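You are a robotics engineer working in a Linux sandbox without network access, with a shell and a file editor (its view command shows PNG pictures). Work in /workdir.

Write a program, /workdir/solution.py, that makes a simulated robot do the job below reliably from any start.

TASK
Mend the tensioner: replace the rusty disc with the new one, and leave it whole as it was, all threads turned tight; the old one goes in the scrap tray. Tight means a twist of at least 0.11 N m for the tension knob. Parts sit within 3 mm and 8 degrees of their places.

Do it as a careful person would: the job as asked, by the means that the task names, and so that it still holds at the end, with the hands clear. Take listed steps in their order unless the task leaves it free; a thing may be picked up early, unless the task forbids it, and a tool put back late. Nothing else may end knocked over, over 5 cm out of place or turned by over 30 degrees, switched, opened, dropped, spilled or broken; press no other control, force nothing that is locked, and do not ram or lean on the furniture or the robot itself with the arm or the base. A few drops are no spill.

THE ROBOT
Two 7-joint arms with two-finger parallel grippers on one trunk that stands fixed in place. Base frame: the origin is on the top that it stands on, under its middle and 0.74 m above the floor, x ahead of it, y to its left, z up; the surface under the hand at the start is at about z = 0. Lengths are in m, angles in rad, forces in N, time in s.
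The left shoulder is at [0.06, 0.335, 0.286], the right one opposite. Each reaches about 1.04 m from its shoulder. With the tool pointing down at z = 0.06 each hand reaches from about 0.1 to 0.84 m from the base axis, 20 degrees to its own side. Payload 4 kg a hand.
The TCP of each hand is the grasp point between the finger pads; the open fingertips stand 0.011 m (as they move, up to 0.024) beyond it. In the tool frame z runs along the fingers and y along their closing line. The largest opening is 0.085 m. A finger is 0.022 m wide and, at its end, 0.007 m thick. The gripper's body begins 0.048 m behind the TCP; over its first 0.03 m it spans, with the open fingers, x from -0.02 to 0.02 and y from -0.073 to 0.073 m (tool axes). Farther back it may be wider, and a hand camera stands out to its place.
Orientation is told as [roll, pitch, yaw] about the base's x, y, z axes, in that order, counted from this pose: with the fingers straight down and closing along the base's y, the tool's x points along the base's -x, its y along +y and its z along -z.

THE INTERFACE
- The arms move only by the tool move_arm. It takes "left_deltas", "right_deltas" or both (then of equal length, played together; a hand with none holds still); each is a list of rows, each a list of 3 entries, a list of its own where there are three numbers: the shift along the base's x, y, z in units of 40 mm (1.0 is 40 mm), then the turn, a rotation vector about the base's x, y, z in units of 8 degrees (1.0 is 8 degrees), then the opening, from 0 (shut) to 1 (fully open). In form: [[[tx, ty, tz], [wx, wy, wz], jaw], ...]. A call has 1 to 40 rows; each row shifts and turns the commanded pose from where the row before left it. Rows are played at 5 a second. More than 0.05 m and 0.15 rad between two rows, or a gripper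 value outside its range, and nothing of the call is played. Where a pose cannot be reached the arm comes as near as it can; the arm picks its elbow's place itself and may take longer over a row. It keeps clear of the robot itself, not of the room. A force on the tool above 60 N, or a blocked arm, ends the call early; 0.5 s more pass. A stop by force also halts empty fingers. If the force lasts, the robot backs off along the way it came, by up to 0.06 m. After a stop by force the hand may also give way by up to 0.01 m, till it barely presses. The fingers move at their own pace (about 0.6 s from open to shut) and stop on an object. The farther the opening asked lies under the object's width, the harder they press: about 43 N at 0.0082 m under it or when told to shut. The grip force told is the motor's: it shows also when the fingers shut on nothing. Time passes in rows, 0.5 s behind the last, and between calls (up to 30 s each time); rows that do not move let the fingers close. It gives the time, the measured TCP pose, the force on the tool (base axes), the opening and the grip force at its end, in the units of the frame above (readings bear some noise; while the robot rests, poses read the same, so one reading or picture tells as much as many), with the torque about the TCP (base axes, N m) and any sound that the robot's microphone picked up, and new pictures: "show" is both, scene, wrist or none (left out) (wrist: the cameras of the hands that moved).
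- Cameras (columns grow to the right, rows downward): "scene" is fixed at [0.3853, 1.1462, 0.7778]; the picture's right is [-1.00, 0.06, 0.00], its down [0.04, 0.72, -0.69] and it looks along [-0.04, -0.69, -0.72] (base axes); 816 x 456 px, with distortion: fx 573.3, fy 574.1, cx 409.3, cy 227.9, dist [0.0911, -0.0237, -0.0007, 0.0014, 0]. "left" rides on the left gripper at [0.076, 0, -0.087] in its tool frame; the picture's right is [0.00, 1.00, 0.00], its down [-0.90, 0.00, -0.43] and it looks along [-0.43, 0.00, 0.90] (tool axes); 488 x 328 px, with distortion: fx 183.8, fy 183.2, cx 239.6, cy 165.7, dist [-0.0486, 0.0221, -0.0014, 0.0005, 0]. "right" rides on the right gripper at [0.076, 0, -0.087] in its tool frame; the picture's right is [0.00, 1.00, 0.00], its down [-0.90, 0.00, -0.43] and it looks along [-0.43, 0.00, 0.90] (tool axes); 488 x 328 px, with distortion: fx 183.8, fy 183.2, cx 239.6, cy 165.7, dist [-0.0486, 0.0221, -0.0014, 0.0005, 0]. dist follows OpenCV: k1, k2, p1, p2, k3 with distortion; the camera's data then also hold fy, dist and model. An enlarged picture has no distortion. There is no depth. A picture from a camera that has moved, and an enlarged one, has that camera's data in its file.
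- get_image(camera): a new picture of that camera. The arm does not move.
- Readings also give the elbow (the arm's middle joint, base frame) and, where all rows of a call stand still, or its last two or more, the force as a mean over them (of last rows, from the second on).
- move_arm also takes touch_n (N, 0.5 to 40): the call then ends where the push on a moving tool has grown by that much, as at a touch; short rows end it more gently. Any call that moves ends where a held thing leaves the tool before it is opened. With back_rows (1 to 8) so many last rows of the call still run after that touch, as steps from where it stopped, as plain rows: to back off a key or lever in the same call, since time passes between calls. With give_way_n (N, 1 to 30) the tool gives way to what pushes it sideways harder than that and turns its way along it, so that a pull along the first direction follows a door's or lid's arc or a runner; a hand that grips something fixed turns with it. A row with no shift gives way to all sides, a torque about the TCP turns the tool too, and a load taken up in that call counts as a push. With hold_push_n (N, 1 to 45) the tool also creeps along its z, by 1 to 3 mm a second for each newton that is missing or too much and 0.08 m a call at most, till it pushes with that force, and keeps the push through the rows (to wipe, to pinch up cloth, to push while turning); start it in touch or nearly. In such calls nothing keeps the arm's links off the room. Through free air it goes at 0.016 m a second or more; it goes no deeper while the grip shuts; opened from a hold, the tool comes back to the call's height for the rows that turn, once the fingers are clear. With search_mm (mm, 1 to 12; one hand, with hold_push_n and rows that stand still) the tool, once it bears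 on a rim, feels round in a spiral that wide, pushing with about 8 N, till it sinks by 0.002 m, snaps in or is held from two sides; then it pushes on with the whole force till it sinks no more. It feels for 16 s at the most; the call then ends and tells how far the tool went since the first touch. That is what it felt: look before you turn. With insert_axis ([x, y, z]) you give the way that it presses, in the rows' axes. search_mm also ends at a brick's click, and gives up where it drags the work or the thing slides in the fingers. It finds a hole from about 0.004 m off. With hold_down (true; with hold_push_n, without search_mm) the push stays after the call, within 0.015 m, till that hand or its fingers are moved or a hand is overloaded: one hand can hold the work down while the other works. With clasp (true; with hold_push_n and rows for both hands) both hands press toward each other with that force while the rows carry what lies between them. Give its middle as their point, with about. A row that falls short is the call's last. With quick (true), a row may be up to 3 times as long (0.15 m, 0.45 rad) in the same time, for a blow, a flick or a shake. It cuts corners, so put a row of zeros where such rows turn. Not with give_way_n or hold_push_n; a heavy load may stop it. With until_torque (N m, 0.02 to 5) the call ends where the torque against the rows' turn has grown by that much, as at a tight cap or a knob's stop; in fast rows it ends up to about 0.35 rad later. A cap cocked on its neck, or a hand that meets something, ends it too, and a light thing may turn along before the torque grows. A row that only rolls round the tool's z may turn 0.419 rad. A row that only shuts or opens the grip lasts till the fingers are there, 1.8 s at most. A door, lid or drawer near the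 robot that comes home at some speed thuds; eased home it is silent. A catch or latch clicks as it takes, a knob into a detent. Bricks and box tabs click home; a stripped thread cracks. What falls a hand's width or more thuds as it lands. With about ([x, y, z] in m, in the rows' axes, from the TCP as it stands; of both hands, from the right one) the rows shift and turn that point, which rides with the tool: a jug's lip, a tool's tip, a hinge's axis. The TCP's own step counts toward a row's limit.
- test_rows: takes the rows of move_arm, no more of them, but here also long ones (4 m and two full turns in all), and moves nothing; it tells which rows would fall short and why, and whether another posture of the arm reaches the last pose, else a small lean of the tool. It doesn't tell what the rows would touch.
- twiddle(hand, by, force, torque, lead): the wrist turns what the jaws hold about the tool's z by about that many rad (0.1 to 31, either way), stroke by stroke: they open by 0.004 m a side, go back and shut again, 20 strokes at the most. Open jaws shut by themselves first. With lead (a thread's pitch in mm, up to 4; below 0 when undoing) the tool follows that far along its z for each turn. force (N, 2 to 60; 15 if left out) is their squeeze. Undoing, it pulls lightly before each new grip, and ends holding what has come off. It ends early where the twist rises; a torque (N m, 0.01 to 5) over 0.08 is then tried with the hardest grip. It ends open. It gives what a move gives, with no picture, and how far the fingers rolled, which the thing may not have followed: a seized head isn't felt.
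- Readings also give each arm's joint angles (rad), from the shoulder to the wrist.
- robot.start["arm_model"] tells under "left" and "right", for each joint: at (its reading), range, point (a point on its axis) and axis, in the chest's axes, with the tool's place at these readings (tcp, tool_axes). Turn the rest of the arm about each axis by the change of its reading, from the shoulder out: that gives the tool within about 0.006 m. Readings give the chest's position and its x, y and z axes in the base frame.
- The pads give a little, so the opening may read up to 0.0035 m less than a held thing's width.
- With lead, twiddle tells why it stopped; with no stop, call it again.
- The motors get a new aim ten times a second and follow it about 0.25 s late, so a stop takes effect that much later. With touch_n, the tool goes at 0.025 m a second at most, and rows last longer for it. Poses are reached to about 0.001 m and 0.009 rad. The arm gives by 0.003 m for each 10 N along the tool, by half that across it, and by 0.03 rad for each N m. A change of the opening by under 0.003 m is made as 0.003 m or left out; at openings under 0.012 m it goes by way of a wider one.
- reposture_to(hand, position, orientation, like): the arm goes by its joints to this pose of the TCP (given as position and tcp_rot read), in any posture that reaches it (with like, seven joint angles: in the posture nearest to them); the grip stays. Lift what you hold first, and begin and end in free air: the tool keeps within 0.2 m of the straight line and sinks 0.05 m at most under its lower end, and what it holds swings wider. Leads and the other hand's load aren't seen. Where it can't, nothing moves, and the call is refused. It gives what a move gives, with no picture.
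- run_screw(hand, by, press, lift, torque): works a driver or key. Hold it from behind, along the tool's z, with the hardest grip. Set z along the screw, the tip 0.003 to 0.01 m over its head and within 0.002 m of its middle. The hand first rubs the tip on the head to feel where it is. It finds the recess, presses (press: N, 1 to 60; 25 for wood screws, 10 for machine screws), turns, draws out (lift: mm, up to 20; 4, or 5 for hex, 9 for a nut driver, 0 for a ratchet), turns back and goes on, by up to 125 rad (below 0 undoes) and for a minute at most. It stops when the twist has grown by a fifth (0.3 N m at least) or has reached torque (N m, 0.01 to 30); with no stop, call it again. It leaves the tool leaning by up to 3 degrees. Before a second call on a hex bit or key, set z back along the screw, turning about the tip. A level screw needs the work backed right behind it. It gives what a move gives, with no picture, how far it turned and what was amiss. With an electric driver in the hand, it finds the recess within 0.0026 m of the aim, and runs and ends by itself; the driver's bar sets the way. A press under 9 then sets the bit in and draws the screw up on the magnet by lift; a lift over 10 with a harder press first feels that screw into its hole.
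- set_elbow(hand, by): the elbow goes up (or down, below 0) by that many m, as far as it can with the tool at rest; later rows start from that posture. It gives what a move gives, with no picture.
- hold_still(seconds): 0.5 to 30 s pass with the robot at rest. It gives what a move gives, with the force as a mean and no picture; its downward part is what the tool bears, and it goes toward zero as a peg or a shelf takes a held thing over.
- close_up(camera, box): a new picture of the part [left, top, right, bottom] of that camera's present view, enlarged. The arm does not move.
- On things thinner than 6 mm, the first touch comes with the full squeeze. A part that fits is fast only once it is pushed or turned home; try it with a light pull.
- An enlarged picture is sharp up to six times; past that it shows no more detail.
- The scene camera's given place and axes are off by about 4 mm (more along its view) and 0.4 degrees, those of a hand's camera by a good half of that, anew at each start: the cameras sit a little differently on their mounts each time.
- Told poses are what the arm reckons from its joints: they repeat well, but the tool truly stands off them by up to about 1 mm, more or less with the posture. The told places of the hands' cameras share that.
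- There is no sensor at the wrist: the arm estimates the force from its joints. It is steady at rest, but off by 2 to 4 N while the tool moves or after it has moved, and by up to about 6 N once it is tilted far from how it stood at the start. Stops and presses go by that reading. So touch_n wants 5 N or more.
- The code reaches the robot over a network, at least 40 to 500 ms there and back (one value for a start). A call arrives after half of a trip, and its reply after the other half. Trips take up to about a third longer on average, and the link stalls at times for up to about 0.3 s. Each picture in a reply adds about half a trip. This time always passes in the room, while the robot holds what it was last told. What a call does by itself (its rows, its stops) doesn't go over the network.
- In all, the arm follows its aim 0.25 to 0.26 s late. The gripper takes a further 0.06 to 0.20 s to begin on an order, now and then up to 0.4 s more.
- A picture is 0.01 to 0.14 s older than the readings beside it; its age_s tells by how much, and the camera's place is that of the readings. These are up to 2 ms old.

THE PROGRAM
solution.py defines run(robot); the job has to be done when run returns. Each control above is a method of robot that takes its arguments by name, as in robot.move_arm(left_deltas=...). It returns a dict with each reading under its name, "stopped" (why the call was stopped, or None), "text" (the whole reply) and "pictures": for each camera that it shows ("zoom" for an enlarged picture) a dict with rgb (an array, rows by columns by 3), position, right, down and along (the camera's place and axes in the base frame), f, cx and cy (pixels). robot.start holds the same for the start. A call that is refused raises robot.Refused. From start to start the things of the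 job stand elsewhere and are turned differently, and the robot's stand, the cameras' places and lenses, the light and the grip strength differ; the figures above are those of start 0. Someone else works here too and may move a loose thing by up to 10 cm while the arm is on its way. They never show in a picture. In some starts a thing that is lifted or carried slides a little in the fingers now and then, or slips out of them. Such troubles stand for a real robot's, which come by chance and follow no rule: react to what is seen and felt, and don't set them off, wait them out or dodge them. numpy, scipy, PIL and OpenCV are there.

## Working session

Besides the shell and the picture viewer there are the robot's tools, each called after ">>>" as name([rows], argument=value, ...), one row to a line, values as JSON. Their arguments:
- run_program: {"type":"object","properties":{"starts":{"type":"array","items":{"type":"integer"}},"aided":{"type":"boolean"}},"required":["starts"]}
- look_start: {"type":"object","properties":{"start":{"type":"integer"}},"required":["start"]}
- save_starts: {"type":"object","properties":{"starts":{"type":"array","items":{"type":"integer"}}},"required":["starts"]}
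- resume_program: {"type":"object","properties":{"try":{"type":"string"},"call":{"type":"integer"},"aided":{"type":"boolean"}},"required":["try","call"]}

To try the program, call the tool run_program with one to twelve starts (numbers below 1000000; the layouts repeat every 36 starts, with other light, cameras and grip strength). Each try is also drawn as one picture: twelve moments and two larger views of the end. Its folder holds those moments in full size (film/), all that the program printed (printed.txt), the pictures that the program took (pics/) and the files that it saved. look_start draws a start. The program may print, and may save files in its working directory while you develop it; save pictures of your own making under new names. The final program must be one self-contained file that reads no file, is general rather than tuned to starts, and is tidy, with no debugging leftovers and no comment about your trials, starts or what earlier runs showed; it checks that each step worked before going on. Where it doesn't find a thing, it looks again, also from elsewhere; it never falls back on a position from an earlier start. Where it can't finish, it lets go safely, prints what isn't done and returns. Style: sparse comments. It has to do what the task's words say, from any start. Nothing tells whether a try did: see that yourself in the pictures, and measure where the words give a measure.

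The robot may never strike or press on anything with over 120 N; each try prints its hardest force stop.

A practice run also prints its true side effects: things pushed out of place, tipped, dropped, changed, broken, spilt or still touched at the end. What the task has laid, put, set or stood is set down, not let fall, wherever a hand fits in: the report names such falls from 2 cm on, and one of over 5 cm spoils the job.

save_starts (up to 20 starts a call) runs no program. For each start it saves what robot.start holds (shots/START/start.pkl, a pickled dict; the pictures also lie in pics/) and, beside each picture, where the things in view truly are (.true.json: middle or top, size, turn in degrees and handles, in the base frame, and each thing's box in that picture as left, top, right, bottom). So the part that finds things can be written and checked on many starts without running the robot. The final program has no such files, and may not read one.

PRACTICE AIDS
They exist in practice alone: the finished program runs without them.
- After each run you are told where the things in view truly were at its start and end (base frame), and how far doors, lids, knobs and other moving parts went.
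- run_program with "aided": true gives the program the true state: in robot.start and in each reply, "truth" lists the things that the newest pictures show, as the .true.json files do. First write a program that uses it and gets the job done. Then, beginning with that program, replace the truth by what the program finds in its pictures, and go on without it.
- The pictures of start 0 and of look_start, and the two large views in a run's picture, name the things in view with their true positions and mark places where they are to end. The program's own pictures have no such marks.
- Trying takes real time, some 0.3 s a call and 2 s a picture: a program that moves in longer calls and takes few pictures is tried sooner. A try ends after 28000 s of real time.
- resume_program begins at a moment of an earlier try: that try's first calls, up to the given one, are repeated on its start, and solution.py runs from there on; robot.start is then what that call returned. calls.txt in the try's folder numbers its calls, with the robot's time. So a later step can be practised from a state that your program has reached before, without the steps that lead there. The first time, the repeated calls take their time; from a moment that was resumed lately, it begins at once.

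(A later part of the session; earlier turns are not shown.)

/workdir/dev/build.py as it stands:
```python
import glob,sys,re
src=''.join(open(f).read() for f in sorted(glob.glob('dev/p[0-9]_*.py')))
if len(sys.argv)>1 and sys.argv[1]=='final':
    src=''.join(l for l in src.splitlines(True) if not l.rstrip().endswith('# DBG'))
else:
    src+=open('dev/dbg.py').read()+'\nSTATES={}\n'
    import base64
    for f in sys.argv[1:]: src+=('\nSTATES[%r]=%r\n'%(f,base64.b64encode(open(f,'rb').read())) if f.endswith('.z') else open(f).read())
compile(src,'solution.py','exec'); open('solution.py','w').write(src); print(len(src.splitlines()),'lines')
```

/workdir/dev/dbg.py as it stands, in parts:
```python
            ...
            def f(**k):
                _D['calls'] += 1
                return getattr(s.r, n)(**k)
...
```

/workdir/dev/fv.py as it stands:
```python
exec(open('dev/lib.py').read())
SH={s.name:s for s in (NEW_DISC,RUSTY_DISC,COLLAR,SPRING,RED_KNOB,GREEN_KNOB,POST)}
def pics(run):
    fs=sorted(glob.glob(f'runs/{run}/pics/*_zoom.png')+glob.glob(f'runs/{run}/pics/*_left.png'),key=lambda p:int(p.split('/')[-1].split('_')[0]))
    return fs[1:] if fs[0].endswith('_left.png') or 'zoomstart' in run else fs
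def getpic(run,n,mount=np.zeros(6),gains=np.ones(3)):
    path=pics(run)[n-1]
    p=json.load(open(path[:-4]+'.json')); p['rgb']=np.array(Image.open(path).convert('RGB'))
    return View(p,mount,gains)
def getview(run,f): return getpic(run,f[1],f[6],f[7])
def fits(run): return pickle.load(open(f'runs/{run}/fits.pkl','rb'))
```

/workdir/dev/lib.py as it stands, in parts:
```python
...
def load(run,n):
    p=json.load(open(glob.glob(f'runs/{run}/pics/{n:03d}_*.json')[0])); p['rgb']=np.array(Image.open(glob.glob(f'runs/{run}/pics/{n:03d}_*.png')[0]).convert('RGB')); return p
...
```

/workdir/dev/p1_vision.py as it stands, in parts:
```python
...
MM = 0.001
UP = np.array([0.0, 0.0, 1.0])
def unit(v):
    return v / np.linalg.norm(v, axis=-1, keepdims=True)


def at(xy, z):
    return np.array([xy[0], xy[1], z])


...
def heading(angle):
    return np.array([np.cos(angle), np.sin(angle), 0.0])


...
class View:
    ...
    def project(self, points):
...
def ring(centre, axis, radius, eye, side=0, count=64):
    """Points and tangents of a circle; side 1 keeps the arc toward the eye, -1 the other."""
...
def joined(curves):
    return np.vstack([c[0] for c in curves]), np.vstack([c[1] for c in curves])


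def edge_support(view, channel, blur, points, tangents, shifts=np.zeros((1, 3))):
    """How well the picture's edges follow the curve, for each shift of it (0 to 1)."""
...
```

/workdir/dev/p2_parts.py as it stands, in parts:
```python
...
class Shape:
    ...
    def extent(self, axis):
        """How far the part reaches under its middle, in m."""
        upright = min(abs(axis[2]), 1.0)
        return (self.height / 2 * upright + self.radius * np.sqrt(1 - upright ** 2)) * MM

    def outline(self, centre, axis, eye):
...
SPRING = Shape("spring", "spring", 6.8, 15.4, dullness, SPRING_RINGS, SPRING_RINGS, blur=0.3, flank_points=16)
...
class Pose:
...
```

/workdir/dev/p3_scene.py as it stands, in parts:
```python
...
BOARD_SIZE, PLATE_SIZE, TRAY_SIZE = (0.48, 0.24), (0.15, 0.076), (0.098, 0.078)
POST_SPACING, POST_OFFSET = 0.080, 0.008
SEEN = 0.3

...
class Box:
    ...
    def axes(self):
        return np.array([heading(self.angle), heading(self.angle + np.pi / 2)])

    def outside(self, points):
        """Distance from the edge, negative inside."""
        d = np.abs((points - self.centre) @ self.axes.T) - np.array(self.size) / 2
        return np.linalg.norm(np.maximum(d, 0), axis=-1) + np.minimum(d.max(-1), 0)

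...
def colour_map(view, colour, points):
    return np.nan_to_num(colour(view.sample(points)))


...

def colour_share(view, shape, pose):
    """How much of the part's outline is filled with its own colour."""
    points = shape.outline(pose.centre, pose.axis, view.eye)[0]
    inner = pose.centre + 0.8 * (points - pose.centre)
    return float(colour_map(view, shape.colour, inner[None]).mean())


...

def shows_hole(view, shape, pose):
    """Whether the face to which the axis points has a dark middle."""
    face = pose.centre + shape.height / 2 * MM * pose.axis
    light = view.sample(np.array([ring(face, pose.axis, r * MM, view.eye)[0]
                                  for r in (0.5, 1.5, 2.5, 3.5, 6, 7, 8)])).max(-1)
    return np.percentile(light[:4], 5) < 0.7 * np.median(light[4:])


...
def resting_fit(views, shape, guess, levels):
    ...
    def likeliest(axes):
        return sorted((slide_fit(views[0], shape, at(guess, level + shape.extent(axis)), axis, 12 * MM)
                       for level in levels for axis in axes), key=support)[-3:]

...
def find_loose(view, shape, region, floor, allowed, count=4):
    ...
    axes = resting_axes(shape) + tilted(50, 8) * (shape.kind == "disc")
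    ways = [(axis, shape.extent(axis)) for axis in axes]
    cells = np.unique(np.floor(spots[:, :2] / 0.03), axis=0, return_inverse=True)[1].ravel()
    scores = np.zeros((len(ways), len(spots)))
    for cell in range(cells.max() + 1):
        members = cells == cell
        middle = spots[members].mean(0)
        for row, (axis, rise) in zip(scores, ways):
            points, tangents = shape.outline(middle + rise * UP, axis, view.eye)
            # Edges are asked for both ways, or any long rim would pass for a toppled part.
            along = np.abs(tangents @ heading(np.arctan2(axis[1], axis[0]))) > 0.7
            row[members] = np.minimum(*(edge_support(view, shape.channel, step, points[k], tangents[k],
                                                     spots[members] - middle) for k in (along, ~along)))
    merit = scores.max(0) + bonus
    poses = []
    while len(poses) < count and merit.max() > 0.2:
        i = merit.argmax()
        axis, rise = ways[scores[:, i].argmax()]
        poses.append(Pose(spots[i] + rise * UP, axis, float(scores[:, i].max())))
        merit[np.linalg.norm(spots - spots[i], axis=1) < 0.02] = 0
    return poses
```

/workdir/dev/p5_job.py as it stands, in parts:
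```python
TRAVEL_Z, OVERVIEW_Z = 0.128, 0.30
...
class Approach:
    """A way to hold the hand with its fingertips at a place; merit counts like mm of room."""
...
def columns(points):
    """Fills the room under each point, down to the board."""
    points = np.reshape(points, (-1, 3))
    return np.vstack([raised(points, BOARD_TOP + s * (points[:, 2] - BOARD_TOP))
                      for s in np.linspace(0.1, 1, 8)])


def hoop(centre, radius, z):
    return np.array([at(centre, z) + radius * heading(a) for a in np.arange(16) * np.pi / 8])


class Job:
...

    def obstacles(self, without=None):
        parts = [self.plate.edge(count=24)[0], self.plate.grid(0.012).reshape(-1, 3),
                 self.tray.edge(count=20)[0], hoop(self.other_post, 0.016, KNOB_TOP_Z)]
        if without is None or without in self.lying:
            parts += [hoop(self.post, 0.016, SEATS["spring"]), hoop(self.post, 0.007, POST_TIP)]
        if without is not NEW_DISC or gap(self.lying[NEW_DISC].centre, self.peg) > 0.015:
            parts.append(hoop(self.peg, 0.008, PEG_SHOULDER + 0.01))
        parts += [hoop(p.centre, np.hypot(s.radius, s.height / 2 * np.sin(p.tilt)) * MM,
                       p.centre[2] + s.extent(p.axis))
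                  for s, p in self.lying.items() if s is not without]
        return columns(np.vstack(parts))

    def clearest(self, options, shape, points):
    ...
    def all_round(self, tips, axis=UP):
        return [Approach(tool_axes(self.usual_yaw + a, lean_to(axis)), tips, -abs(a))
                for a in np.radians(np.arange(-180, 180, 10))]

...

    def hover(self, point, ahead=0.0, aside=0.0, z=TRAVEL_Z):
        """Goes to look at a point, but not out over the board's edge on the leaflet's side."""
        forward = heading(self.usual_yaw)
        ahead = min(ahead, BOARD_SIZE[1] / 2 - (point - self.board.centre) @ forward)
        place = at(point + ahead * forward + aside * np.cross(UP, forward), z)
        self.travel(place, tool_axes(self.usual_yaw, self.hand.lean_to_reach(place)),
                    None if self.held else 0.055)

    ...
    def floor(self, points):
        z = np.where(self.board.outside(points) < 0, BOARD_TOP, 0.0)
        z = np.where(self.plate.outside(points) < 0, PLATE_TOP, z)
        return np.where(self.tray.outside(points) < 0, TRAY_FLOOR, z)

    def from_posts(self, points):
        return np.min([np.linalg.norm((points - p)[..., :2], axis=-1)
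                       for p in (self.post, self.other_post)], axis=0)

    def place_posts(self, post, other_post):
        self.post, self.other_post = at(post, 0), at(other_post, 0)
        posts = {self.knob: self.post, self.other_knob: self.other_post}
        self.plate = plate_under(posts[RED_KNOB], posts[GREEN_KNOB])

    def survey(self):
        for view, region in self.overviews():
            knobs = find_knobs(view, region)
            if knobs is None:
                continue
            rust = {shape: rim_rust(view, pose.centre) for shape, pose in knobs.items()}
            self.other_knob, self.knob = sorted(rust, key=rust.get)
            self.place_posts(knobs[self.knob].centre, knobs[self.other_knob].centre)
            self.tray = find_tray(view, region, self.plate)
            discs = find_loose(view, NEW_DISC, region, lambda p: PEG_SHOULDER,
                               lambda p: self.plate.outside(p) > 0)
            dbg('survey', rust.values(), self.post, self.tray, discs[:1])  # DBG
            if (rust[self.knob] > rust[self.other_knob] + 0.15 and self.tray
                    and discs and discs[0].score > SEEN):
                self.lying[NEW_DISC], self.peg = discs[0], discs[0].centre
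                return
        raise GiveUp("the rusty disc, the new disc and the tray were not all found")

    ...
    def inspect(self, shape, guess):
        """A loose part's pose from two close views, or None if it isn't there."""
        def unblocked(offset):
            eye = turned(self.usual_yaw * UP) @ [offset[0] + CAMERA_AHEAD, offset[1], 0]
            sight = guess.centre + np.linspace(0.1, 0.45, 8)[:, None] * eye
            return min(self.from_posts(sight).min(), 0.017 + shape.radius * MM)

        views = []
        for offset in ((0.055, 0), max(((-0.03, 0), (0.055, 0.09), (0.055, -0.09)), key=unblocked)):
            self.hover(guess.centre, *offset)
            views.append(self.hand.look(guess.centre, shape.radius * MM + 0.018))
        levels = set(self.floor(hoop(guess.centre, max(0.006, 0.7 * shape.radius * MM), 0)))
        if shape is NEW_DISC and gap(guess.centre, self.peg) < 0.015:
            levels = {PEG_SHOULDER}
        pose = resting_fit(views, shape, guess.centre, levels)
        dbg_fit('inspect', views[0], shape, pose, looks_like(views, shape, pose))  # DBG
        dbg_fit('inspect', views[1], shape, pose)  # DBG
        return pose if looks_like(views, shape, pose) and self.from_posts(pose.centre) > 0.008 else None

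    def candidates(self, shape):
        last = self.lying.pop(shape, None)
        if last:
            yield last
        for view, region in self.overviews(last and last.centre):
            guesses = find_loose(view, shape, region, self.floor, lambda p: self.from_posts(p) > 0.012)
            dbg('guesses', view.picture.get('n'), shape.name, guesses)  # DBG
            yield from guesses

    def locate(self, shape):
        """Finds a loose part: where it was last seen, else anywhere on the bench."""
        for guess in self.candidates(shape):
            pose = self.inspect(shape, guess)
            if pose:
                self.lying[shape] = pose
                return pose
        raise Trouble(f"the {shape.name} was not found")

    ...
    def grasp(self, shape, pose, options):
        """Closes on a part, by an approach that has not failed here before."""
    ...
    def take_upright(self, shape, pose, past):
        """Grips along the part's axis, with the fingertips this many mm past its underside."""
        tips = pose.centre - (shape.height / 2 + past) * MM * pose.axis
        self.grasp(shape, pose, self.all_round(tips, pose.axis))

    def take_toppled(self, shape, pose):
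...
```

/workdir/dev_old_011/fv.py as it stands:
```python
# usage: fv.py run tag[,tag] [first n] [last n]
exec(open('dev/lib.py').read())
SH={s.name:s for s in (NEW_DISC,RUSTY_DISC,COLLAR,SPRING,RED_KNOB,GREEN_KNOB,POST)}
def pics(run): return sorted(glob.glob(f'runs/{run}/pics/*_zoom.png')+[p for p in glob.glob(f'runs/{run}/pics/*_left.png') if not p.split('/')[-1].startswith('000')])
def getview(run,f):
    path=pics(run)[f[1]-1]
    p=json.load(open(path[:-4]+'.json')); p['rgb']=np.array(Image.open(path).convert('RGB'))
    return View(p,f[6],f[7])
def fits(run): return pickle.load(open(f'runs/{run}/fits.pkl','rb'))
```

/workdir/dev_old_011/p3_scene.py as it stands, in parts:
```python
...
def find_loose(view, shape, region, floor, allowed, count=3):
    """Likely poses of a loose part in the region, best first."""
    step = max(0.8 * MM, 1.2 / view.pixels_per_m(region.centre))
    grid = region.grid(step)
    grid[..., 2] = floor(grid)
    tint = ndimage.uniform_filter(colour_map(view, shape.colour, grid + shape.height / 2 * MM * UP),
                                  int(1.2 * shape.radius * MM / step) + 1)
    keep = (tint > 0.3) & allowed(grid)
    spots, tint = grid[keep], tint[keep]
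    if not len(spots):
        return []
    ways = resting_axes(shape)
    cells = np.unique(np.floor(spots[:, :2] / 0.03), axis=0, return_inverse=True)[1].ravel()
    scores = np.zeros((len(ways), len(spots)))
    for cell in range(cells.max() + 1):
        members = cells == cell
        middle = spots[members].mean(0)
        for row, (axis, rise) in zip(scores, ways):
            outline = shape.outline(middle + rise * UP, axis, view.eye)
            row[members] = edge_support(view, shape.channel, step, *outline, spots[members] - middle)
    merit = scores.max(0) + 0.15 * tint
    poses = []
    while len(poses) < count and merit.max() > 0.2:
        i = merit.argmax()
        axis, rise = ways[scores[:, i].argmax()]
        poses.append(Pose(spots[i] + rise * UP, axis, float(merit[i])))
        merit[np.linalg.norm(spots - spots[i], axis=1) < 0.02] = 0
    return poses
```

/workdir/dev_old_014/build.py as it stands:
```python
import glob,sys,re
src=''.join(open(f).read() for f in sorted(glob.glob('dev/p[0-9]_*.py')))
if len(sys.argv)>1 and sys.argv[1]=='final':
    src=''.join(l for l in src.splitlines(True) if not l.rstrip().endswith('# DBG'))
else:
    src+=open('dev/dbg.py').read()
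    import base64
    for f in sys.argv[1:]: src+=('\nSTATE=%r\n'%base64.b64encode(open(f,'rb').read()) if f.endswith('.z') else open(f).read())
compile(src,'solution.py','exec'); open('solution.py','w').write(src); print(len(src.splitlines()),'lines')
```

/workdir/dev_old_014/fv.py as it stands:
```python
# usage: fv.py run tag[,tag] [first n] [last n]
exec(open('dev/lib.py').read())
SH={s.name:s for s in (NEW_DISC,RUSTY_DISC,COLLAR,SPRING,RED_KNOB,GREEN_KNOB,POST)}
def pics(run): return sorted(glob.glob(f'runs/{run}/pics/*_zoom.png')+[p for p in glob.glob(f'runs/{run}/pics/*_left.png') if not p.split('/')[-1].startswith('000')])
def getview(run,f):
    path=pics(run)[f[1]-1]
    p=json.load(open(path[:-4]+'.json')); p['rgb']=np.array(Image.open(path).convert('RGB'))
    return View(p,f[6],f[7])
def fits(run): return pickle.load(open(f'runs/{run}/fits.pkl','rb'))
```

View /tmp/o.png

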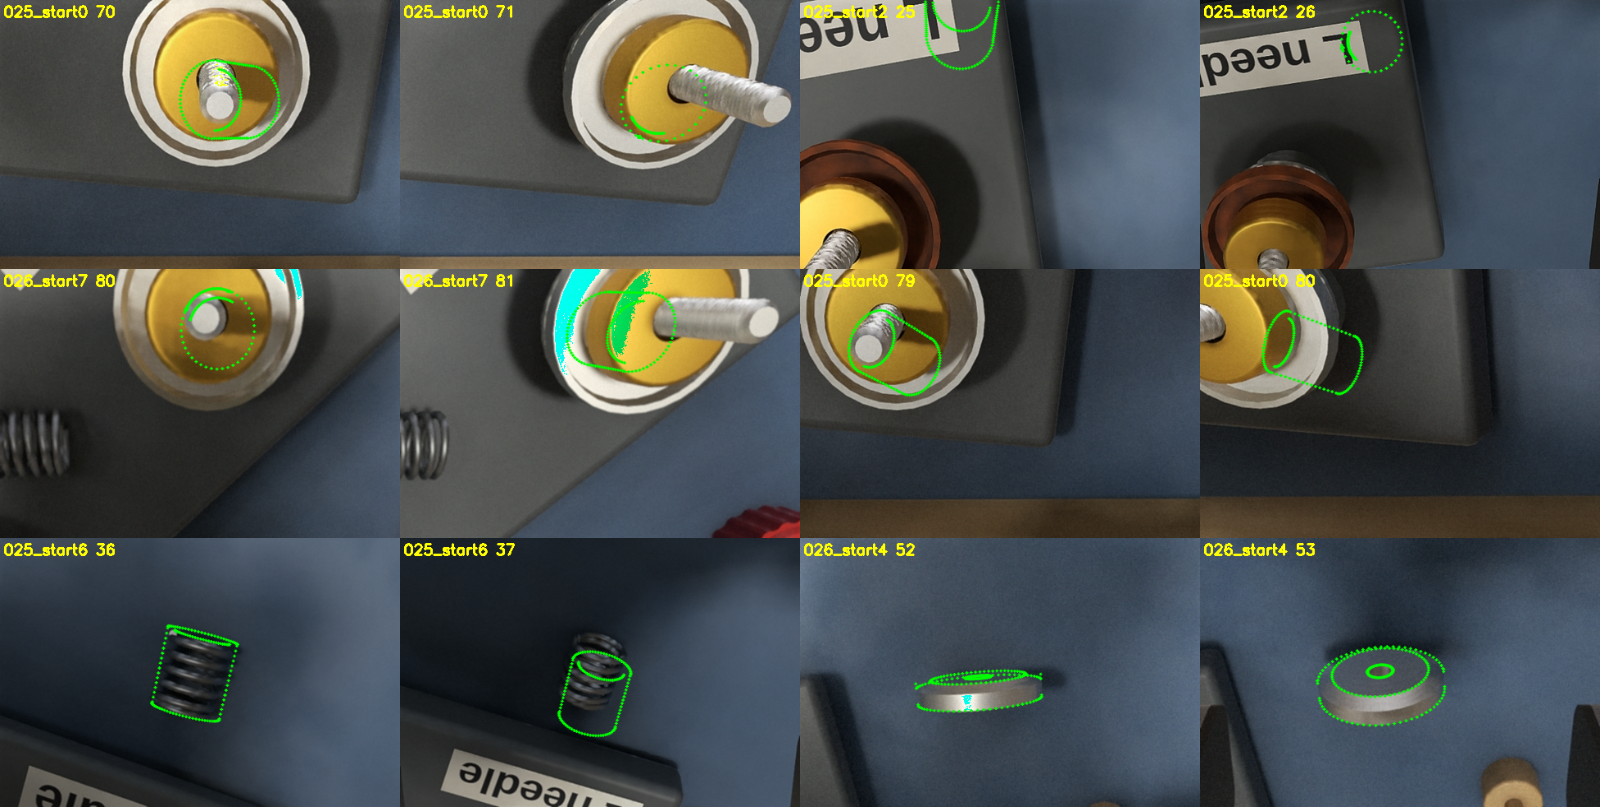

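```bash
cd /workdir && python3 - <<'E'
p='dev/p3_scene.py'; s=open(p).read()
a=s.index('def colour_share('); b=s.index('def shows_hole(')
s=s[:a]+'''def colour_share(view, shape, pose, scale=0.8):
    """How much of the part's outline, drawn to this scale, lies on its own colour."""
    points = shape.outline(pose.centre, pose.axis, view.eye)[0]
    return float(colour_map(view, shape.colour, pose.centre + scale * (points - pose.centre)[None]).mean())


def support_both_ways(view, shape, blur, points, tangents, shifts=np.zeros((1, 3))):
    """The support in the outline's weaker direction, so that no long rim passes for a part."""
    t = unit(view.project(points + 1e-4 * tangents) - view.project(points) + 1e-12)
    main = np.abs(t @ np.linalg.eigh(t.T @ t)[1][:, 1])
    along = main > max(0.7, main.min())
    return np.minimum(*(edge_support(view, shape.channel, blur, points[k], tangents[k], shifts)
                        for k in (along, ~along)))


def looks_like(views, shape, pose):
    """Whether the outline fits and holds the part's colour or, for the spring, its coils."""
    inside, around = (max(colour_share(v, shape, pose, scale) for v in views) for scale in (0.8, 1.5))
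    score = pose.score + 0.1 * max(inside - around, 0)
    if shape is SPRING:
        coils = [edge_support(v, shades, 0.25 * MM, *joined([
            ring(pose.centre + d * MM * pose.axis, pose.axis, 6.6 * MM, v.eye, 1, 24)
            for d in np.arange(-6, 6.1, 0.5)]))[0] for v in views]
        dbg('coils', coils, inside, around)  # DBG
        return inside > 0.1 and min(coils) > 0.125 and score + np.mean(coils) > 1.4 * SEEN
    closed = max(support_both_ways(v, shape, 0.3 * MM, *shape.outline(pose.centre, pose.axis, v.eye))[0]
                 for v in views)
    dbg('colour', inside, around, 'closed', closed)  # DBG
    return inside > 0.35 and closed > 0.6 * SEEN and score > SEEN


'''+s[b:]
s=s.replace('''            points, tangents = shape.outline(middle + rise * UP, axis, view.eye)
            # Edges are asked for both ways, or any long rim would pass for a toppled part.
            along = np.abs(tangents @ heading(np.arctan2(axis[1], axis[0]))) > 0.7
            row[members] = np.minimum(*(edge_support(view, shape.channel, step, points[k], tangents[k],
                                                     spots[members] - middle) for k in (along, ~along)))
''','''            outline = shape.outline(middle + rise * UP, axis, view.eye)
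            row[members] = support_both_ways(view, shape, step, *outline, spots[members] - middle)
''')
open(p,'w').write(s)
E
cat > /tmp/d.py <<'E'
exec(open('dev/fv.py').read())
R=pickle.load(open('/tmp/R.pkl','rb'))
L=[]
def dbg(*a): L.append(a)
for r in R:
    F=fits(r['run']); sh=SH[r['shape']]
    views=[getview(r['run'],[f for f in F if f[1]==k and f[0]=='inspect'][0]) for k in (r['n'],r['n']+1)]
    ok=looks_like(views,sh,Pose(*r['pose'],r['score']))
    if ok!=(r['err']<8): print(ok,r['run'],r['n'],r['shape'],'err%.0f'%r['err'],'tilt %.0f/%d'%(r['tilt'],r['ttilt']),'s%.2f'%r['score'],[np.round(x,2) if not isinstance(x,str) else x for x in L[-1]])
print(np.sort([min(r['coils']) for r in R if r['shape']=='spring' and r['err']<8]))
print([(round(r['tilt']),round(min(r['coils']),2)) for r in R if r['shape']=='spring' and r['err']<8])
E
python3 /tmp/d.py
```

```text
True 025_start0 70 spring err129 tilt 30/90 s0.41 ['coils', array([0.2, 0.6]), np.float64(0.27), np.float64(0.89)]
True 025_start6 36 spring err16 tilt 90/90 s0.22 ['coils', array([0.23, 0.13]), np.float64(0.38), np.float64(0.04)]
True 026_start7 80 spring err45 tilt 0/90 s0.20 ['coils', array([0.33, 0.21]), np.float64(0.55), np.float64(0.47)]
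[0.16 0.18 0.21 0.21 0.21 0.21 0.21 0.21 0.22 0.22 0.22 0.23 0.23 0.23 0.24 0.24 0.24 0.24 0.24 0.25 0.26 0.26 0.26 0.28 0.29 0.29]
[(0, np.float64(0.28)), (90, np.float64(0.24)), (0, np.float64(0.21)), (90, np.float64(0.26)), (0, np.float64(0.24)), (0, np.float64(0.22)), (0, np.float64(0.29)), (0, np.float64(0.21)), (0, np.float64(0.22)), (0, np.float64(0.23)), (90, np.float64(0.25)), (90, np.float64(0.21)), (179, np.float64(0.18)), (0, np.float64(0.16)), (0, np.float64(0.29)), (90, np.float64(0.22)), (90, np.float64(0.26)), (0, np.float64(0.21)), (0, np.float64(0.24)), (90, np.float64(0.21)), (0, np.float64(0.24)), (0, np.float64(0.23)), (0, np.float64(0.24)), (0, np.float64(0.23)), (0, np.float64(0.26)), (0, np.float64(0.21))]
```

```bash
cd /workdir && python3 - <<'E'
p='dev/p3_scene.py'; s=open(p).read()
s=s.replace("level + shape.extent(axis)), axis, 12 * MM)","level + shape.extent(axis)), axis, 15 * MM)")
open(p,'w').write(s)
p='dev/p5_job.py'; s=open(p).read()
def rep(a,b):
    global s
    assert s.count(a)==1,(a,s.count(a))
    s=s.replace(a,b)
rep('''    def hover(self, point, ahead=0.0, aside=0.0, z=TRAVEL_Z):
        """Goes to look at a point, but not out over the board's edge on the leaflet's side."""
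        forward = heading(self.usual_yaw)
        ahead = min(ahead, BOARD_SIZE[1] / 2 - (point - self.board.centre) @ forward)
        place = at(point + ahead * forward + aside * np.cross(UP, forward), z)
''','''    def past_far_edge(self, points):
        """How far points lie beyond the board on the leaflet's side."""
        return (points - self.board.centre) @ heading(self.usual_yaw) - BOARD_SIZE[1] / 2

    def hover(self, point, ahead=0.0, aside=0.0, z=TRAVEL_Z):
        forward = heading(self.usual_yaw)
        ahead = min(ahead, -self.past_far_edge(point))
        place = at(point + ahead * forward + aside * np.cross(UP, forward), z)
''')
rep('''    def place_posts(self, post, other_post):''','''    def open_ground(self, points):
        """Where a loose part may be sought: not on a post, nor among the leaflet's pictures."""
        return (self.from_posts(points) > 0.014) & (self.past_far_edge(points) < 0.025)

    def place_posts(self, post, other_post):''')
rep('''                               lambda p: self.plate.outside(p) > 0)''','''                               lambda p: (self.plate.outside(p) > 0) & self.open_ground(p))''')
rep('''        levels = set(self.floor(hoop(guess.centre, max(0.006, 0.7 * shape.radius * MM), 0)))''',
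'''        levels = set(self.floor(hoop(guess.centre, 0.018, 0)))''')
rep('''looks_like(views, shape, pose) and self.from_posts(pose.centre) > 0.008 else None''','''self.open_ground(pose.centre) and looks_like(views, shape, pose) else None''')
rep('''self.floor, lambda p: self.from_posts(p) > 0.012)''','''self.floor, self.open_ground)''')
rep('''        if last:
            yield last
''','''        if last and self.open_ground(last.centre):
            yield last
''')
rep('''            pose = self.inspect(shape, guess)
            if pose:
                self.lying[shape] = pose
                return pose
''','''            with suppress(Trouble):
                pose = self.inspect(shape, guess)
                if pose:
                    self.lying[shape] = pose
                    return pose
''')
rep('''        self.grasp(shape, pose, self.all_round(tips, pose.axis))
''','''        centred = self.all_round(tips, pose.axis)
        sideways = [Approach(o.axes, tips + shift * o.axes[:, 0], o.merit - 4)
                    for o in centred for shift in (-5 * MM, 5 * MM)]
        self.grasp(shape, pose, centred + sideways)
''')
open(p,'w').write(s)
E
grep -n "def resembles" -A3 dev/p5_job.py; grep -n "LANDED" runs/026_start{7,8,9,11}/dbg.txt | cut -c1-130; grep -c TROUBLE runs/026_start{7,8,9,11}/dbg.txt; grep TROUBLE runs/026_start{7,8,9,11}/dbg.txt | grep -v slipped
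```

```text
17:    def resembles(self, other):
18-        return gap(self.tips, other.tips) < 0.01 and np.trace(self.axes.T @ other.axes) > 2.85
19-
20-
runs/026_start7/dbg.txt:30: 277.7 c43 LANDED red knob (0.459 0.643 0.017) tilt 0 from post 84
runs/026_start7/dbg.txt:64: 316.5 c75 LANDED spring (0.285 0.608 0.017) tilt 0 from post 95
runs/026_start7/dbg.txt:94: 351.6 c101 LANDED collar (0.353 0.718 0.013) tilt 0 from post 89
runs/026_start7/dbg.txt:121: 382.6 c125 LANDED rusty disc (0.377 0.632 0.044) tilt 0 from post 0
runs/026_start7/dbg.txt:185: 469.8 c188 LANDED new disc (0.432 0.693 0.023) tilt 137 from post 82
runs/026_start7/dbg.txt:277: 610.9 c278 LANDED collar (0.353 0.717 0.013) tilt 0 from post 88
runs/026_start7/dbg.txt:346: 697.1 c342 LANDED spring (0.374 0.588 0.032) tilt 90 from post 45
runs/026_start7/dbg.txt:445: 833.4 c436 LANDED red knob (0.419 0.609 0.022) tilt 90 from post 48
runs/026_start8/dbg.txt:26: 271.3 c38 LANDED red knob (0.495 0.566 0.033) tilt 0 from post 32
runs/026_start8/dbg.txt:81: 344.0 c92 LANDED spring (0.5 0.555 0.033) tilt 0 from post 30
runs/026_start8/dbg.txt:149: 433.1 c152 LANDED collar (0.529 0.564 0.051) tilt 0 from post 1
runs/026_start8/dbg.txt:187: 492.6 c190 LANDED rusty disc (0.5 0.532 0.028) tilt 180 from post 43
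runs/026_start8/dbg.txt:260: 594.3 c260 LANDED new disc (0.507 0.588 0.028) tilt 0 from post 32
runs/026_start8/dbg.txt:353: 716.3 c348 LANDED collar (0.516 0.606 0.029) tilt 0 from post 44
runs/026_start8/dbg.txt:423: 806.4 c413 LANDED spring (0.488 0.54 0.033) tilt 0 from post 47
runs/026_start8/dbg.txt:485: 884.1 c471 LANDED red knob (0.451 0.567 0.017) tilt 0 from post 77
runs/026_start9/dbg.txt:34: 304.6 c47 LANDED red knob (0.522 0.671 0.017) tilt 0 from post 89
runs/026_start9/dbg.txt:50: 328.9 c62 LANDED spring (0.435 0.635 0.033) tilt 0 from post 27
runs/026_start9/dbg.txt:154: 490.0 c159 LANDED rusty disc (0.429 0.596 0.028) tilt 180 from post 31
runs/026_start9/dbg.txt:222: 591.1 c225 LANDED new disc (0.453 0.616 0.044) tilt 0 from post 1
runs/026_start9/dbg.txt:250: 628.0 c250 LANDED collar (0.351 0.64 0.013) tilt 0 from post 105
runs/026_start9/dbg.txt:311: 716.0 c306 LANDED spring (0.428 0.643 0.033) tilt 0 from post 37
runs/026_start9/dbg.txt:384: 816.9 c373 LANDED red knob (0.522 0.67 0.017) tilt 0 from post 88
runs/026_start11/dbg.txt:30: 289.4 c43 LANDED red knob (0.454 0.553 0.017) tilt 0 from post 79
runs/026_start11/dbg.txt:60: 334.0 c70 LANDED spring (0.433 0.456 0.017) tilt 0 from post 123
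runs/026_start11/dbg.txt:95: 386.6 c100 LANDED collar (0.386 0.616 0.013) tilt 0 from post 52
runs/026_start11/dbg.txt:122: 430.8 c124 LANDED rusty disc (0.308 0.479 0.028) tilt 0 from post 110
runs/026_start11/dbg.txt:195: 549.7 c194 LANDED new disc (0.465 0.642 0.024) tilt 0 from post 118
runs/026_start11/dbg.txt:253: 644.1 c249 LANDED collar (0.387 0.616 0.013) tilt 0 from post 52
runs/026_start11/dbg.txt:314: 740.6 c305 LANDED spring (0.415 0.495 0.017) tilt 0 from post 80
runs/026_start11/dbg.txt:381: 844.0 c369 LANDED red knob (0.376 0.565 0.084) tilt 0 from post 0
runs/026_start7/dbg.txt:9
runs/026_start8/dbg.txt:9
runs/026_start9/dbg.txt:7
runs/026_start11/dbg.txt:8
runs/026_start8/dbg.txt: 668.8 c313 TROUBLE putting on the collar it is no longer seen there
```

```bash
cd /workdir && ls shots/0 shots/0/pics 2>/dev/null | head; python3 - <<'E'
import json,glob,numpy as np
np.set_printoptions(precision=3,suppress=True)
out=[]
for d in sorted(glob.glob('shots/*')):
    T={}
    for f in glob.glob(d+'/**/*.true.json',recursive=True):
        j=json.load(open(f)); j=j if isinstance(j,list) else j.get('things',j)
        for t in j: T[t['name']]=t
    if 'tensioner leaflet' in T and 'repair board' in T:
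        L,B=T['tensioner leaflet'],T['repair board']
        if not out: print(L,B)
        key=[k for k in L if 'turn' in k or 'yaw' in k][0]
        a=np.radians(B[key]); n=np.array([np.cos(a+np.pi/2),np.sin(a+np.pi/2)]); u=np.array([np.cos(a),np.sin(a)])
        dd=np.array(L['centre'][:2])-B['centre'][:2]
        out.append((dd@n,dd@u,L[key]-B[key]))
o=np.array(out); print(o.min(0),o.max(0)); print(o[np.argsort(o[:,0])][:8])
E
```

```text
shots/0:
pics
start.pkl

shots/0/pics:
000_left.json
000_left.png
000_left.true.json
000_right.json
000_right.png
{'name': 'tensioner leaflet', 'centre': [0.518, 0.215, 0.133], 'size': [0.42, 0.193, 0.265], 'yaw': -126.0, 'tilt': 0, 'foot_top_z': [0.0, 0.265], 'box': [-18, 72, 227, 310]} {'name': 'repair board', 'centre': [0.476, 0.583, 0.016], 'size': [0.48, 0.24, 0.031], 'yaw': -129.0, 'tilt': 0, 'foot_top_z': [0.0, 0.031], 'box': [173, 24, 379, 218]}
[  0.235   0.08  -15.   ] [ 0.331  0.266 13.   ]
[[  0.235   0.183  -3.   ]
 [  0.239   0.17   -3.   ]
 [  0.241   0.243 -11.   ]
 [  0.246   0.163   2.   ]
 [  0.251   0.209   3.   ]
 [  0.253   0.158  -6.   ]
 [  0.254   0.145   2.   ]
 [  0.256   0.22   -1.   ]]
```

```bash
cd /workdir && python3 - <<'E'
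p='dev/p5_job.py'; s=open(p).read()
def rep(a,b):
    global s
    assert s.count(a)==1,(a,s.count(a))
    s=s.replace(a,b)
rep('''(self.past_far_edge(points) < 0.025)''','''(self.past_far_edge(points) < 0.012)''')
rep('''        return columns(np.vstack(parts))
''','''        return np.vstack([columns(np.vstack(parts)), self.leaflet()])
''')
rep('''    def obstacles(self, without=None):''','''    def leaflet(self):
        """Points of the nearest slope on which the leaflet may stand behind the board."""
        forward = heading(self.usual_yaw)
        foot = at(self.board.centre, 0) + (BOARD_SIZE[1] / 2 + 0.015) * forward
        return np.array([foot + s * np.cross(UP, forward) + z * (UP + LEAFLET_SLOPE * forward)
                         for s in np.arange(-0.3, 0.3, 0.015) for z in np.arange(0, 0.27, 0.015)])

    def obstacles(self, without=None):''')
open(p,'w').write(s)
p='dev/p3_scene.py'; s=open(p).read()
rep('''POST_SPACING, POST_OFFSET = 0.080, 0.008
''','''POST_SPACING, POST_OFFSET, LEAFLET_SLOPE = 0.080, 0.008, 0.73
''')
open(p,'w').write(s)
E
python3 dev/build.py dev/h_drop.py
```

```text
1566 lines
```

>>> run_program(starts=[2,4,6,10,12,13,14,16], aided=true)

```text
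start 2: the program ran to its end; ended at 986 s after 433 calls; force stops 0; side effects: none; picture: runs/027_start2/film.png
truly, at the start (base frame, m): tensioner plate middle [0.35, 0.586, 0.045], turned -131.0 degrees; disc middle [0.478, 0.681, 0.024], turned -141.0 degrees; disc middle [0.33, 0.551, 0.044], turned -131.0 degrees; pressure collar middle [0.33, 0.551, 0.051], turned -131.0 degrees; tension spring middle [0.33, 0.551, 0.062], turned -131.0 degrees; tension knob middle [0.383, 0.611, 0.078], turned -131.0 degrees; tension knob middle [0.33, 0.551, 0.078], turned -131.0 degrees; rusty disc middle [0.383, 0.611, 0.044], turned -131.0 degrees; scrap top [0.218, 0.47, 0.013], turned -141.0 degrees; repair board middle [0.373, 0.557, 0.016], turned -141.0 degrees; tensioner leaflet middle [0.486, 0.289, 0.133], turned -138.0 degrees; scrap tray middle [0.218, 0.47, 0.02], turned -141.0 degrees
truly, at the end (base frame, m): tensioner plate middle [0.35, 0.587, 0.045], turned -131.0 degrees; disc middle [0.383, 0.613, 0.044], turned -70.0 degrees; pressure collar middle [0.383, 0.612, 0.051], turned -165.0 degrees; tension spring middle [0.399, 0.565, 0.017], turned -108.0 degrees; disc middle [0.33, 0.552, 0.044], turned -131.0 degrees; pressure collar middle [0.33, 0.552, 0.051], turned -131.0 degrees; tension spring middle [0.33, 0.552, 0.062], turned -131.0 degrees; tension knob middle [0.425, 0.586, 0.017], turned -38.0 degrees; tension knob middle [0.33, 0.552, 0.078], turned -131.0 degrees; rusty disc middle [0.216, 0.47, 0.016], turned -55.0 degrees; scrap top [0.218, 0.47, 0.013], turned -141.0 degrees; repair board middle [0.373, 0.557, 0.016], turned -141.0 degrees; scrap tray middle [0.218, 0.47, 0.02], turned -141.0 degrees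; tensioner leaflet middle [0.486, 0.289, 0.133], turned -138.0 degrees
GAVE UP putting on the spring putting on the spring failed 8 times

start 4: the program ran to its end; ended at 2071 s after 785 calls; force stops 0; side effects: none; picture: runs/027_start4/film.png
truly, at the start (base frame, m): tensioner plate middle [0.386, 0.608, 0.045], turned -115.0 degrees; disc middle [0.475, 0.732, 0.024], turned -126.0 degrees; pressure collar middle [0.411, 0.641, 0.051], turned -115.0 degrees; disc middle [0.377, 0.569, 0.044], turned -115.0 degrees; pressure collar middle [0.377, 0.569, 0.051], turned -115.0 degrees; tension spring middle [0.377, 0.569, 0.062], turned -115.0 degrees; tension knob middle [0.411, 0.641, 0.078], turned -115.0 degrees; tension knob middle [0.377, 0.569, 0.078], turned -115.0 degrees; rusty disc middle [0.411, 0.641, 0.044], turned -115.0 degrees; scrap top [0.277, 0.462, 0.013], turned -126.0 degrees; tensioner leaflet middle [0.477, 0.243, 0.133], turned -136.0 degrees; repair board middle [0.404, 0.585, 0.016], turned -126.0 degrees; scrap tray middle [0.277, 0.462, 0.02], turned -126.0 degrees
truly, at the end (base frame, m): tensioner plate middle [0.386, 0.608, 0.045], turned -115.0 degrees; disc middle [0.468, 0.721, 0.023], turned -129.0 degrees; pressure collar middle [0.478, 0.665, 0.013], turned -88.0 degrees; tension spring middle [0.425, 0.578, 0.016], turned 26.0 degrees; disc middle [0.377, 0.569, 0.044], turned -115.0 degrees; pressure collar middle [0.377, 0.569, 0.051], turned -115.0 degrees; tension spring middle [0.377, 0.569, 0.062], turned -115.0 degrees; tension knob middle [0.485, 0.612, 0.017], turned -108.0 degrees; tension knob middle [0.377, 0.569, 0.078], turned -115.0 degrees; rusty disc middle [0.277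, 0.459, 0.016], turned -103.0 degrees; scrap top [0.277, 0.462, 0.013], turned -126.0 degrees; repair board middle [0.404, 0.585, 0.016], turned -126.0 degrees; scrap tray middle [0.277, 0.462, 0.02], turned -126.0 degrees; tensioner leaflet middle [0.477, 0.243, 0.133], turned -136.0 degrees
GAVE UP putting on the new disc putting on the new disc failed 8 times

start 6: the program ran to its end; ended at 2525 s after 1478 calls; force stops 0; side effects: none; picture: runs/027_start6/film.png
truly, at the start (base frame, m): tensioner plate middle [0.404, 0.446, 0.045], turned -157.0 degrees; disc middle [0.508, 0.603, 0.024], turned -137.0 degrees; pressure collar middle [0.443, 0.454, 0.051], turned -157.0 degrees; tension spring middle [0.443, 0.454, 0.062], turned -157.0 degrees; disc middle [0.37, 0.423, 0.044], turned -157.0 degrees; pressure collar middle [0.37, 0.423, 0.051], turned -157.0 degrees; tension spring middle [0.37, 0.423, 0.062], turned -157.0 degrees; tension knob middle [0.443, 0.454, 0.078], turned -157.0 degrees; tension knob middle [0.37, 0.423, 0.078], turned -157.0 degrees; rusty disc middle [0.443, 0.454, 0.044], turned -157.0 degrees; scrap top [0.261, 0.376, 0.013], turned -137.0 degrees; tensioner leaflet middle [0.508, 0.191, 0.133], turned -136.0 degrees; repair board middle [0.41, 0.472, 0.016], turned -137.0 degrees; scrap tray middle [0.261, 0.376, 0.02], turned -137.0 degrees
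truly, at the end (base frame, m): tensioner plate middle [0.405, 0.445, 0.045], turned -157.0 degrees; disc middle [0.445, 0.454, 0.044], turned 87.0 degrees; pressure collar middle [0.444, 0.454, 0.051], turned -150.0 degrees; tension spring middle [0.445, 0.453, 0.063], turned -154.0 degrees; disc middle [0.371, 0.423, 0.044], turned -157.0 degrees; pressure collar middle [0.371, 0.423, 0.051], turned -157.0 degrees; tension spring middle [0.371, 0.423, 0.062], turned -157.0 degrees; tension knob middle [0.417, 0.54, 0.022], turned -138.0 degrees; tension knob middle [0.371, 0.423, 0.078], turned -157.0 degrees; rusty disc middle [0.263, 0.378, 0.016], turned -55.0 degrees; scrap top [0.261, 0.376, 0.013], turned -137.0 degrees; repair board middle [0.41, 0.472, 0.016], turned -137.0 degrees; scrap tray middle [0.261, 0.376, 0.02], turned -137.0 degrees; tensioner leaflet middle [0.508, 0.191, 0.133], turned -136.0 degrees
GAVE UP putting on the knob putting on the knob failed 8 times

start 10: the program ran to its end; ended at 1013 s after 449 calls; force stops 0; side effects: tu rusty was dropped, not set down; picture: runs/027_start10/film.png
truly, at the start (base frame, m): tensioner plate middle [0.276, 0.535, 0.045], turned -176.0 degrees; disc middle [0.379, 0.677, 0.024], turned -130.0 degrees; pressure collar middle [0.316, 0.53, 0.051], turned -176.0 degrees; disc middle [0.237, 0.524, 0.044], turned -176.0 degrees; pressure collar middle [0.237, 0.524, 0.051], turned -176.0 degrees; tension knob middle [0.316, 0.53, 0.078], turned -176.0 degrees; tension knob middle [0.237, 0.524, 0.078], turned -176.0 degrees; rusty disc middle [0.316, 0.53, 0.044], turned -176.0 degrees; scrap top [0.165, 0.419, 0.013], turned -130.0 degrees; repair board middle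 [0.3, 0.535, 0.016], turned -130.0 degrees; tensioner leaflet middle [0.35, 0.165, 0.133], turned -141.0 degrees; scrap tray middle [0.165, 0.419, 0.02], turned -130.0 degrees
truly, at the end (base frame, m): tensioner plate middle [0.276, 0.535, 0.045], turned -176.0 degrees; disc middle [0.379, 0.677, 0.024], turned -130.0 degrees; pressure collar middle [0.307, 0.624, 0.013], turned 165.0 degrees; tension spring middle [0.399, 0.548, 0.017], turned 170.0 degrees; disc middle [0.237, 0.524, 0.044], turned -176.0 degrees; pressure collar middle [0.237, 0.524, 0.051], turned -176.0 degrees; tension knob middle [0.317, 0.45, 0.017], turned 176.0 degrees; tension knob middle [0.237, 0.524, 0.078], turned -176.0 degrees; rusty disc middle [0.208, 0.447, 0.034], turned -173.0 degrees; scrap top [0.165, 0.419, 0.013], turned -130.0 degrees; tensioner leaflet middle [0.35, 0.165, 0.133], turned -141.0 degrees; repair board middle [0.3, 0.535, 0.016], turned -130.0 degrees; scrap tray middle [0.165, 0.419, 0.02], turned -130.0 degrees
GAVE UP scrapping the rusty disc scrapping the rusty disc failed 8 times

start 12: the program ran to its end; ended at 747 s after 302 calls; force stops 0; side effects: none; picture: runs/027_start12/film.png
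truly, at the start (base frame, m): tensioner plate middle [0.382, 0.554, 0.045], turned -141.0 degrees; disc middle [0.465, 0.706, 0.024], turned -137.0 degrees; pressure collar middle [0.418, 0.573, 0.051], turned -141.0 degrees; tension spring middle [0.418, 0.573, 0.062], turned -141.0 degrees; disc middle [0.356, 0.523, 0.044], turned -141.0 degrees; pressure collar middle [0.356, 0.523, 0.051], turned -141.0 degrees; tension spring middle [0.356, 0.523, 0.062], turned -141.0 degrees; tension knob middle [0.418, 0.573, 0.078], turned -141.0 degrees; tension knob middle [0.356, 0.523, 0.078], turned -141.0 degrees; rusty disc middle [0.418, 0.573, 0.044], turned -141.0 degrees; scrap top [0.222, 0.476, 0.013], turned -137.0 degrees; repair board middle [0.37, 0.574, 0.016], turned -137.0 degrees; tensioner leaflet middle [0.481, 0.262, 0.133], turned -128.0 degrees; scrap tray middle [0.222, 0.476, 0.02], turned -137.0 degrees
truly, at the end (base frame, m): tensioner plate middle [0.383, 0.554, 0.045], turned -141.0 degrees; disc middle [0.465, 0.706, 0.024], turned -137.0 degrees; pressure collar middle [0.386, 0.638, 0.013], turned -117.0 degrees; tension spring middle [0.377, 0.712, 0.017], turned -171.0 degrees; disc middle [0.356, 0.523, 0.044], turned -141.0 degrees; pressure collar middle [0.356, 0.523, 0.051], turned -141.0 degrees; tension spring middle [0.356, 0.523, 0.062], turned -141.0 degrees; tension knob middle [0.494, 0.612, 0.017], turned -166.0 degrees; tension knob middle [0.356, 0.523, 0.078], turned -141.0 degrees; rusty disc middle [0.353, 0.587, 0.023], turned -147.0 degrees; scrap top [0.222, 0.476, 0.013], turned -137.0 degrees; repair board middle [0.37, 0.574, 0.016], turned -137.0 degrees; scrap tray middle [0.222, 0.476, 0.02], turned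 -137.0 degrees; tensioner leaflet middle [0.481, 0.262, 0.133], turned -128.0 degrees
GAVE UP scrapping the rusty disc scrapping the rusty disc failed 8 times

start 13: the program ran to its end; ended at 742 s after 357 calls; force stops 0; side effects: none; picture: runs/027_start13/film.png
truly, at the start (base frame, m): tensioner plate middle [0.435, 0.594, 0.045], turned -150.0 degrees; disc middle [0.534, 0.694, 0.024], turned -138.0 degrees; pressure collar middle [0.474, 0.608, 0.051], turned -150.0 degrees; disc middle [0.405, 0.568, 0.044], turned -150.0 degrees; pressure collar middle [0.405, 0.568, 0.051], turned -150.0 degrees; tension spring middle [0.405, 0.568, 0.062], turned -150.0 degrees; tension knob middle [0.474, 0.608, 0.078], turned -150.0 degrees; tension knob middle [0.405, 0.568, 0.078], turned -150.0 degrees; rusty disc middle [0.474, 0.608, 0.044], turned -150.0 degrees; scrap top [0.284, 0.472, 0.013], turned -138.0 degrees; tensioner leaflet middle [0.53, 0.233, 0.133], turned -126.0 degrees; scrap tray middle [0.284, 0.472, 0.02], turned -138.0 degrees; repair board middle [0.434, 0.566, 0.016], turned -138.0 degrees
truly, at the end (base frame, m): tensioner plate middle [0.435, 0.595, 0.045], turned -150.0 degrees; disc middle [0.474, 0.608, 0.044], turned -139.0 degrees; pressure collar middle [0.475, 0.608, 0.051], turned -170.0 degrees; tension spring middle [0.475, 0.609, 0.063], turned -167.0 degrees; disc middle [0.405, 0.568, 0.044], turned -150.0 degrees; pressure collar middle [0.405, 0.568, 0.051], turned -150.0 degrees; tension spring middle [0.405, 0.568, 0.062], turned -150.0 degrees; tension knob middle [0.474, 0.608, 0.084], turned -149.0 degrees; tension knob middle [0.405, 0.568, 0.078], turned -150.0 degrees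; rusty disc middle [0.282, 0.47, 0.016], turned -158.0 degrees; scrap top [0.284, 0.472, 0.013], turned -138.0 degrees; repair board middle [0.435, 0.566, 0.016], turned -138.0 degrees; scrap tray middle [0.284, 0.472, 0.02], turned -138.0 degrees; tensioner leaflet middle [0.53, 0.233, 0.133], turned -126.0 degrees
all ok

start 14: the program ran to its end; ended at 834 s after 303 calls; force stops 0; side effects: tu rusty was dropped, not set down; picture: runs/027_start14/film.png
truly, at the start (base frame, m): tensioner plate middle [0.468, 0.549, 0.045], turned -140.0 degrees; disc middle [0.52, 0.656, 0.024], turned -132.0 degrees; pressure collar middle [0.504, 0.568, 0.051], turned -140.0 degrees; disc middle [0.443, 0.517, 0.044], turned -140.0 degrees; pressure collar middle [0.443, 0.517, 0.051], turned -140.0 degrees; tension knob middle [0.504, 0.568, 0.078], turned -140.0 degrees; tension knob middle [0.443, 0.517, 0.078], turned -140.0 degrees; rusty disc middle [0.504, 0.568, 0.044], turned -140.0 degrees; scrap top [0.351, 0.416, 0.013], turned -57.0 degrees; repair board middle [0.436, 0.517, 0.016], turned -132.0 degrees; tensioner leaflet middle [0.5, 0.231, 0.133], turned -135.0 degrees; scrap tray middle [0.351, 0.416, 0.02], turned -57.0 degrees
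truly, at the end (base frame, m): tensioner plate middle [0.468, 0.549, 0.045], turned -140.0 degrees; disc middle [0.52, 0.656, 0.024], turned -132.0 degrees; pressure collar middle [0.445, 0.593, 0.013], turned 94.0 degrees; disc middle [0.443, 0.517, 0.044], turned -140.0 degrees; tension knob middle [0.667, 0.696, 0.013], turned -110.0 degrees; tension knob middle [0.443, 0.517, 0.078], turned -140.0 degrees; rusty disc middle [0.505, 0.521, 0.023], turned -9.0 degrees; scrap top [0.351, 0.416, 0.013], turned -57.0 degrees; repair board middle [0.436, 0.517, 0.016], turned -132.0 degrees; scrap tray middle [0.351, 0.416, 0.02], turned -57.0 degrees; tensioner leaflet middle [0.5, 0.231, 0.133], turned -135.0 degrees
GAVE UP scrapping the rusty disc scrapping the rusty disc failed 8 times

start 16: the program ran to its end; ended at 958 s after 428 calls; force stops 0; side effects: none; picture: runs/027_start16/film.png
truly, at the start (base frame, m): tensioner plate middle [0.4, 0.589, 0.045], turned -144.0 degrees; disc middle [0.419, 0.688, 0.024], turned -126.0 degrees; pressure collar middle [0.437, 0.606, 0.051], turned -144.0 degrees; disc middle [0.372, 0.559, 0.044], turned -144.0 degrees; tension knob middle [0.437, 0.606, 0.078], turned -144.0 degrees; tension knob middle [0.372, 0.559, 0.078], turned -144.0 degrees; rusty disc middle [0.437, 0.606, 0.044], turned -144.0 degrees; scrap top [0.268, 0.485, 0.013], turned -105.0 degrees; repair board middle [0.349, 0.541, 0.016], turned -126.0 degrees; tensioner leaflet middle [0.405, 0.172, 0.133], turned -141.0 degrees; scrap tray middle [0.268, 0.485, 0.02], turned -105.0 degrees
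truly, at the end (base frame, m): tensioner plate middle [0.4, 0.589, 0.045], turned -144.0 degrees; disc middle [0.437, 0.605, 0.044], turned -122.0 degrees; pressure collar middle [0.437, 0.606, 0.051], turned -36.0 degrees; tension spring middle [0.438, 0.606, 0.063], turned -146.0 degrees; disc middle [0.372, 0.559, 0.044], turned -144.0 degrees; pressure collar middle [0.372, 0.559, 0.051], turned -144.0 degrees; tension knob middle [0.681, 0.562, 0.013], turned -171.0 degrees; tension knob middle [0.372, 0.559, 0.078], turned -144.0 degrees; rusty disc middle [0.27, 0.485, 0.016], turned 160.0 degrees; scrap top [0.268, 0.485, 0.013], turned -105.0 degrees; scrap tray middle [0.268, 0.485, 0.02], turned -105.0 degrees; repair board middle [0.349, 0.541, 0.016], turned -126.0 degrees; tensioner leaflet middle [0.405, 0.172, 0.133], turned -141.0 degrees
GAVE UP putting on the knob putting on the knob failed 8 times
```

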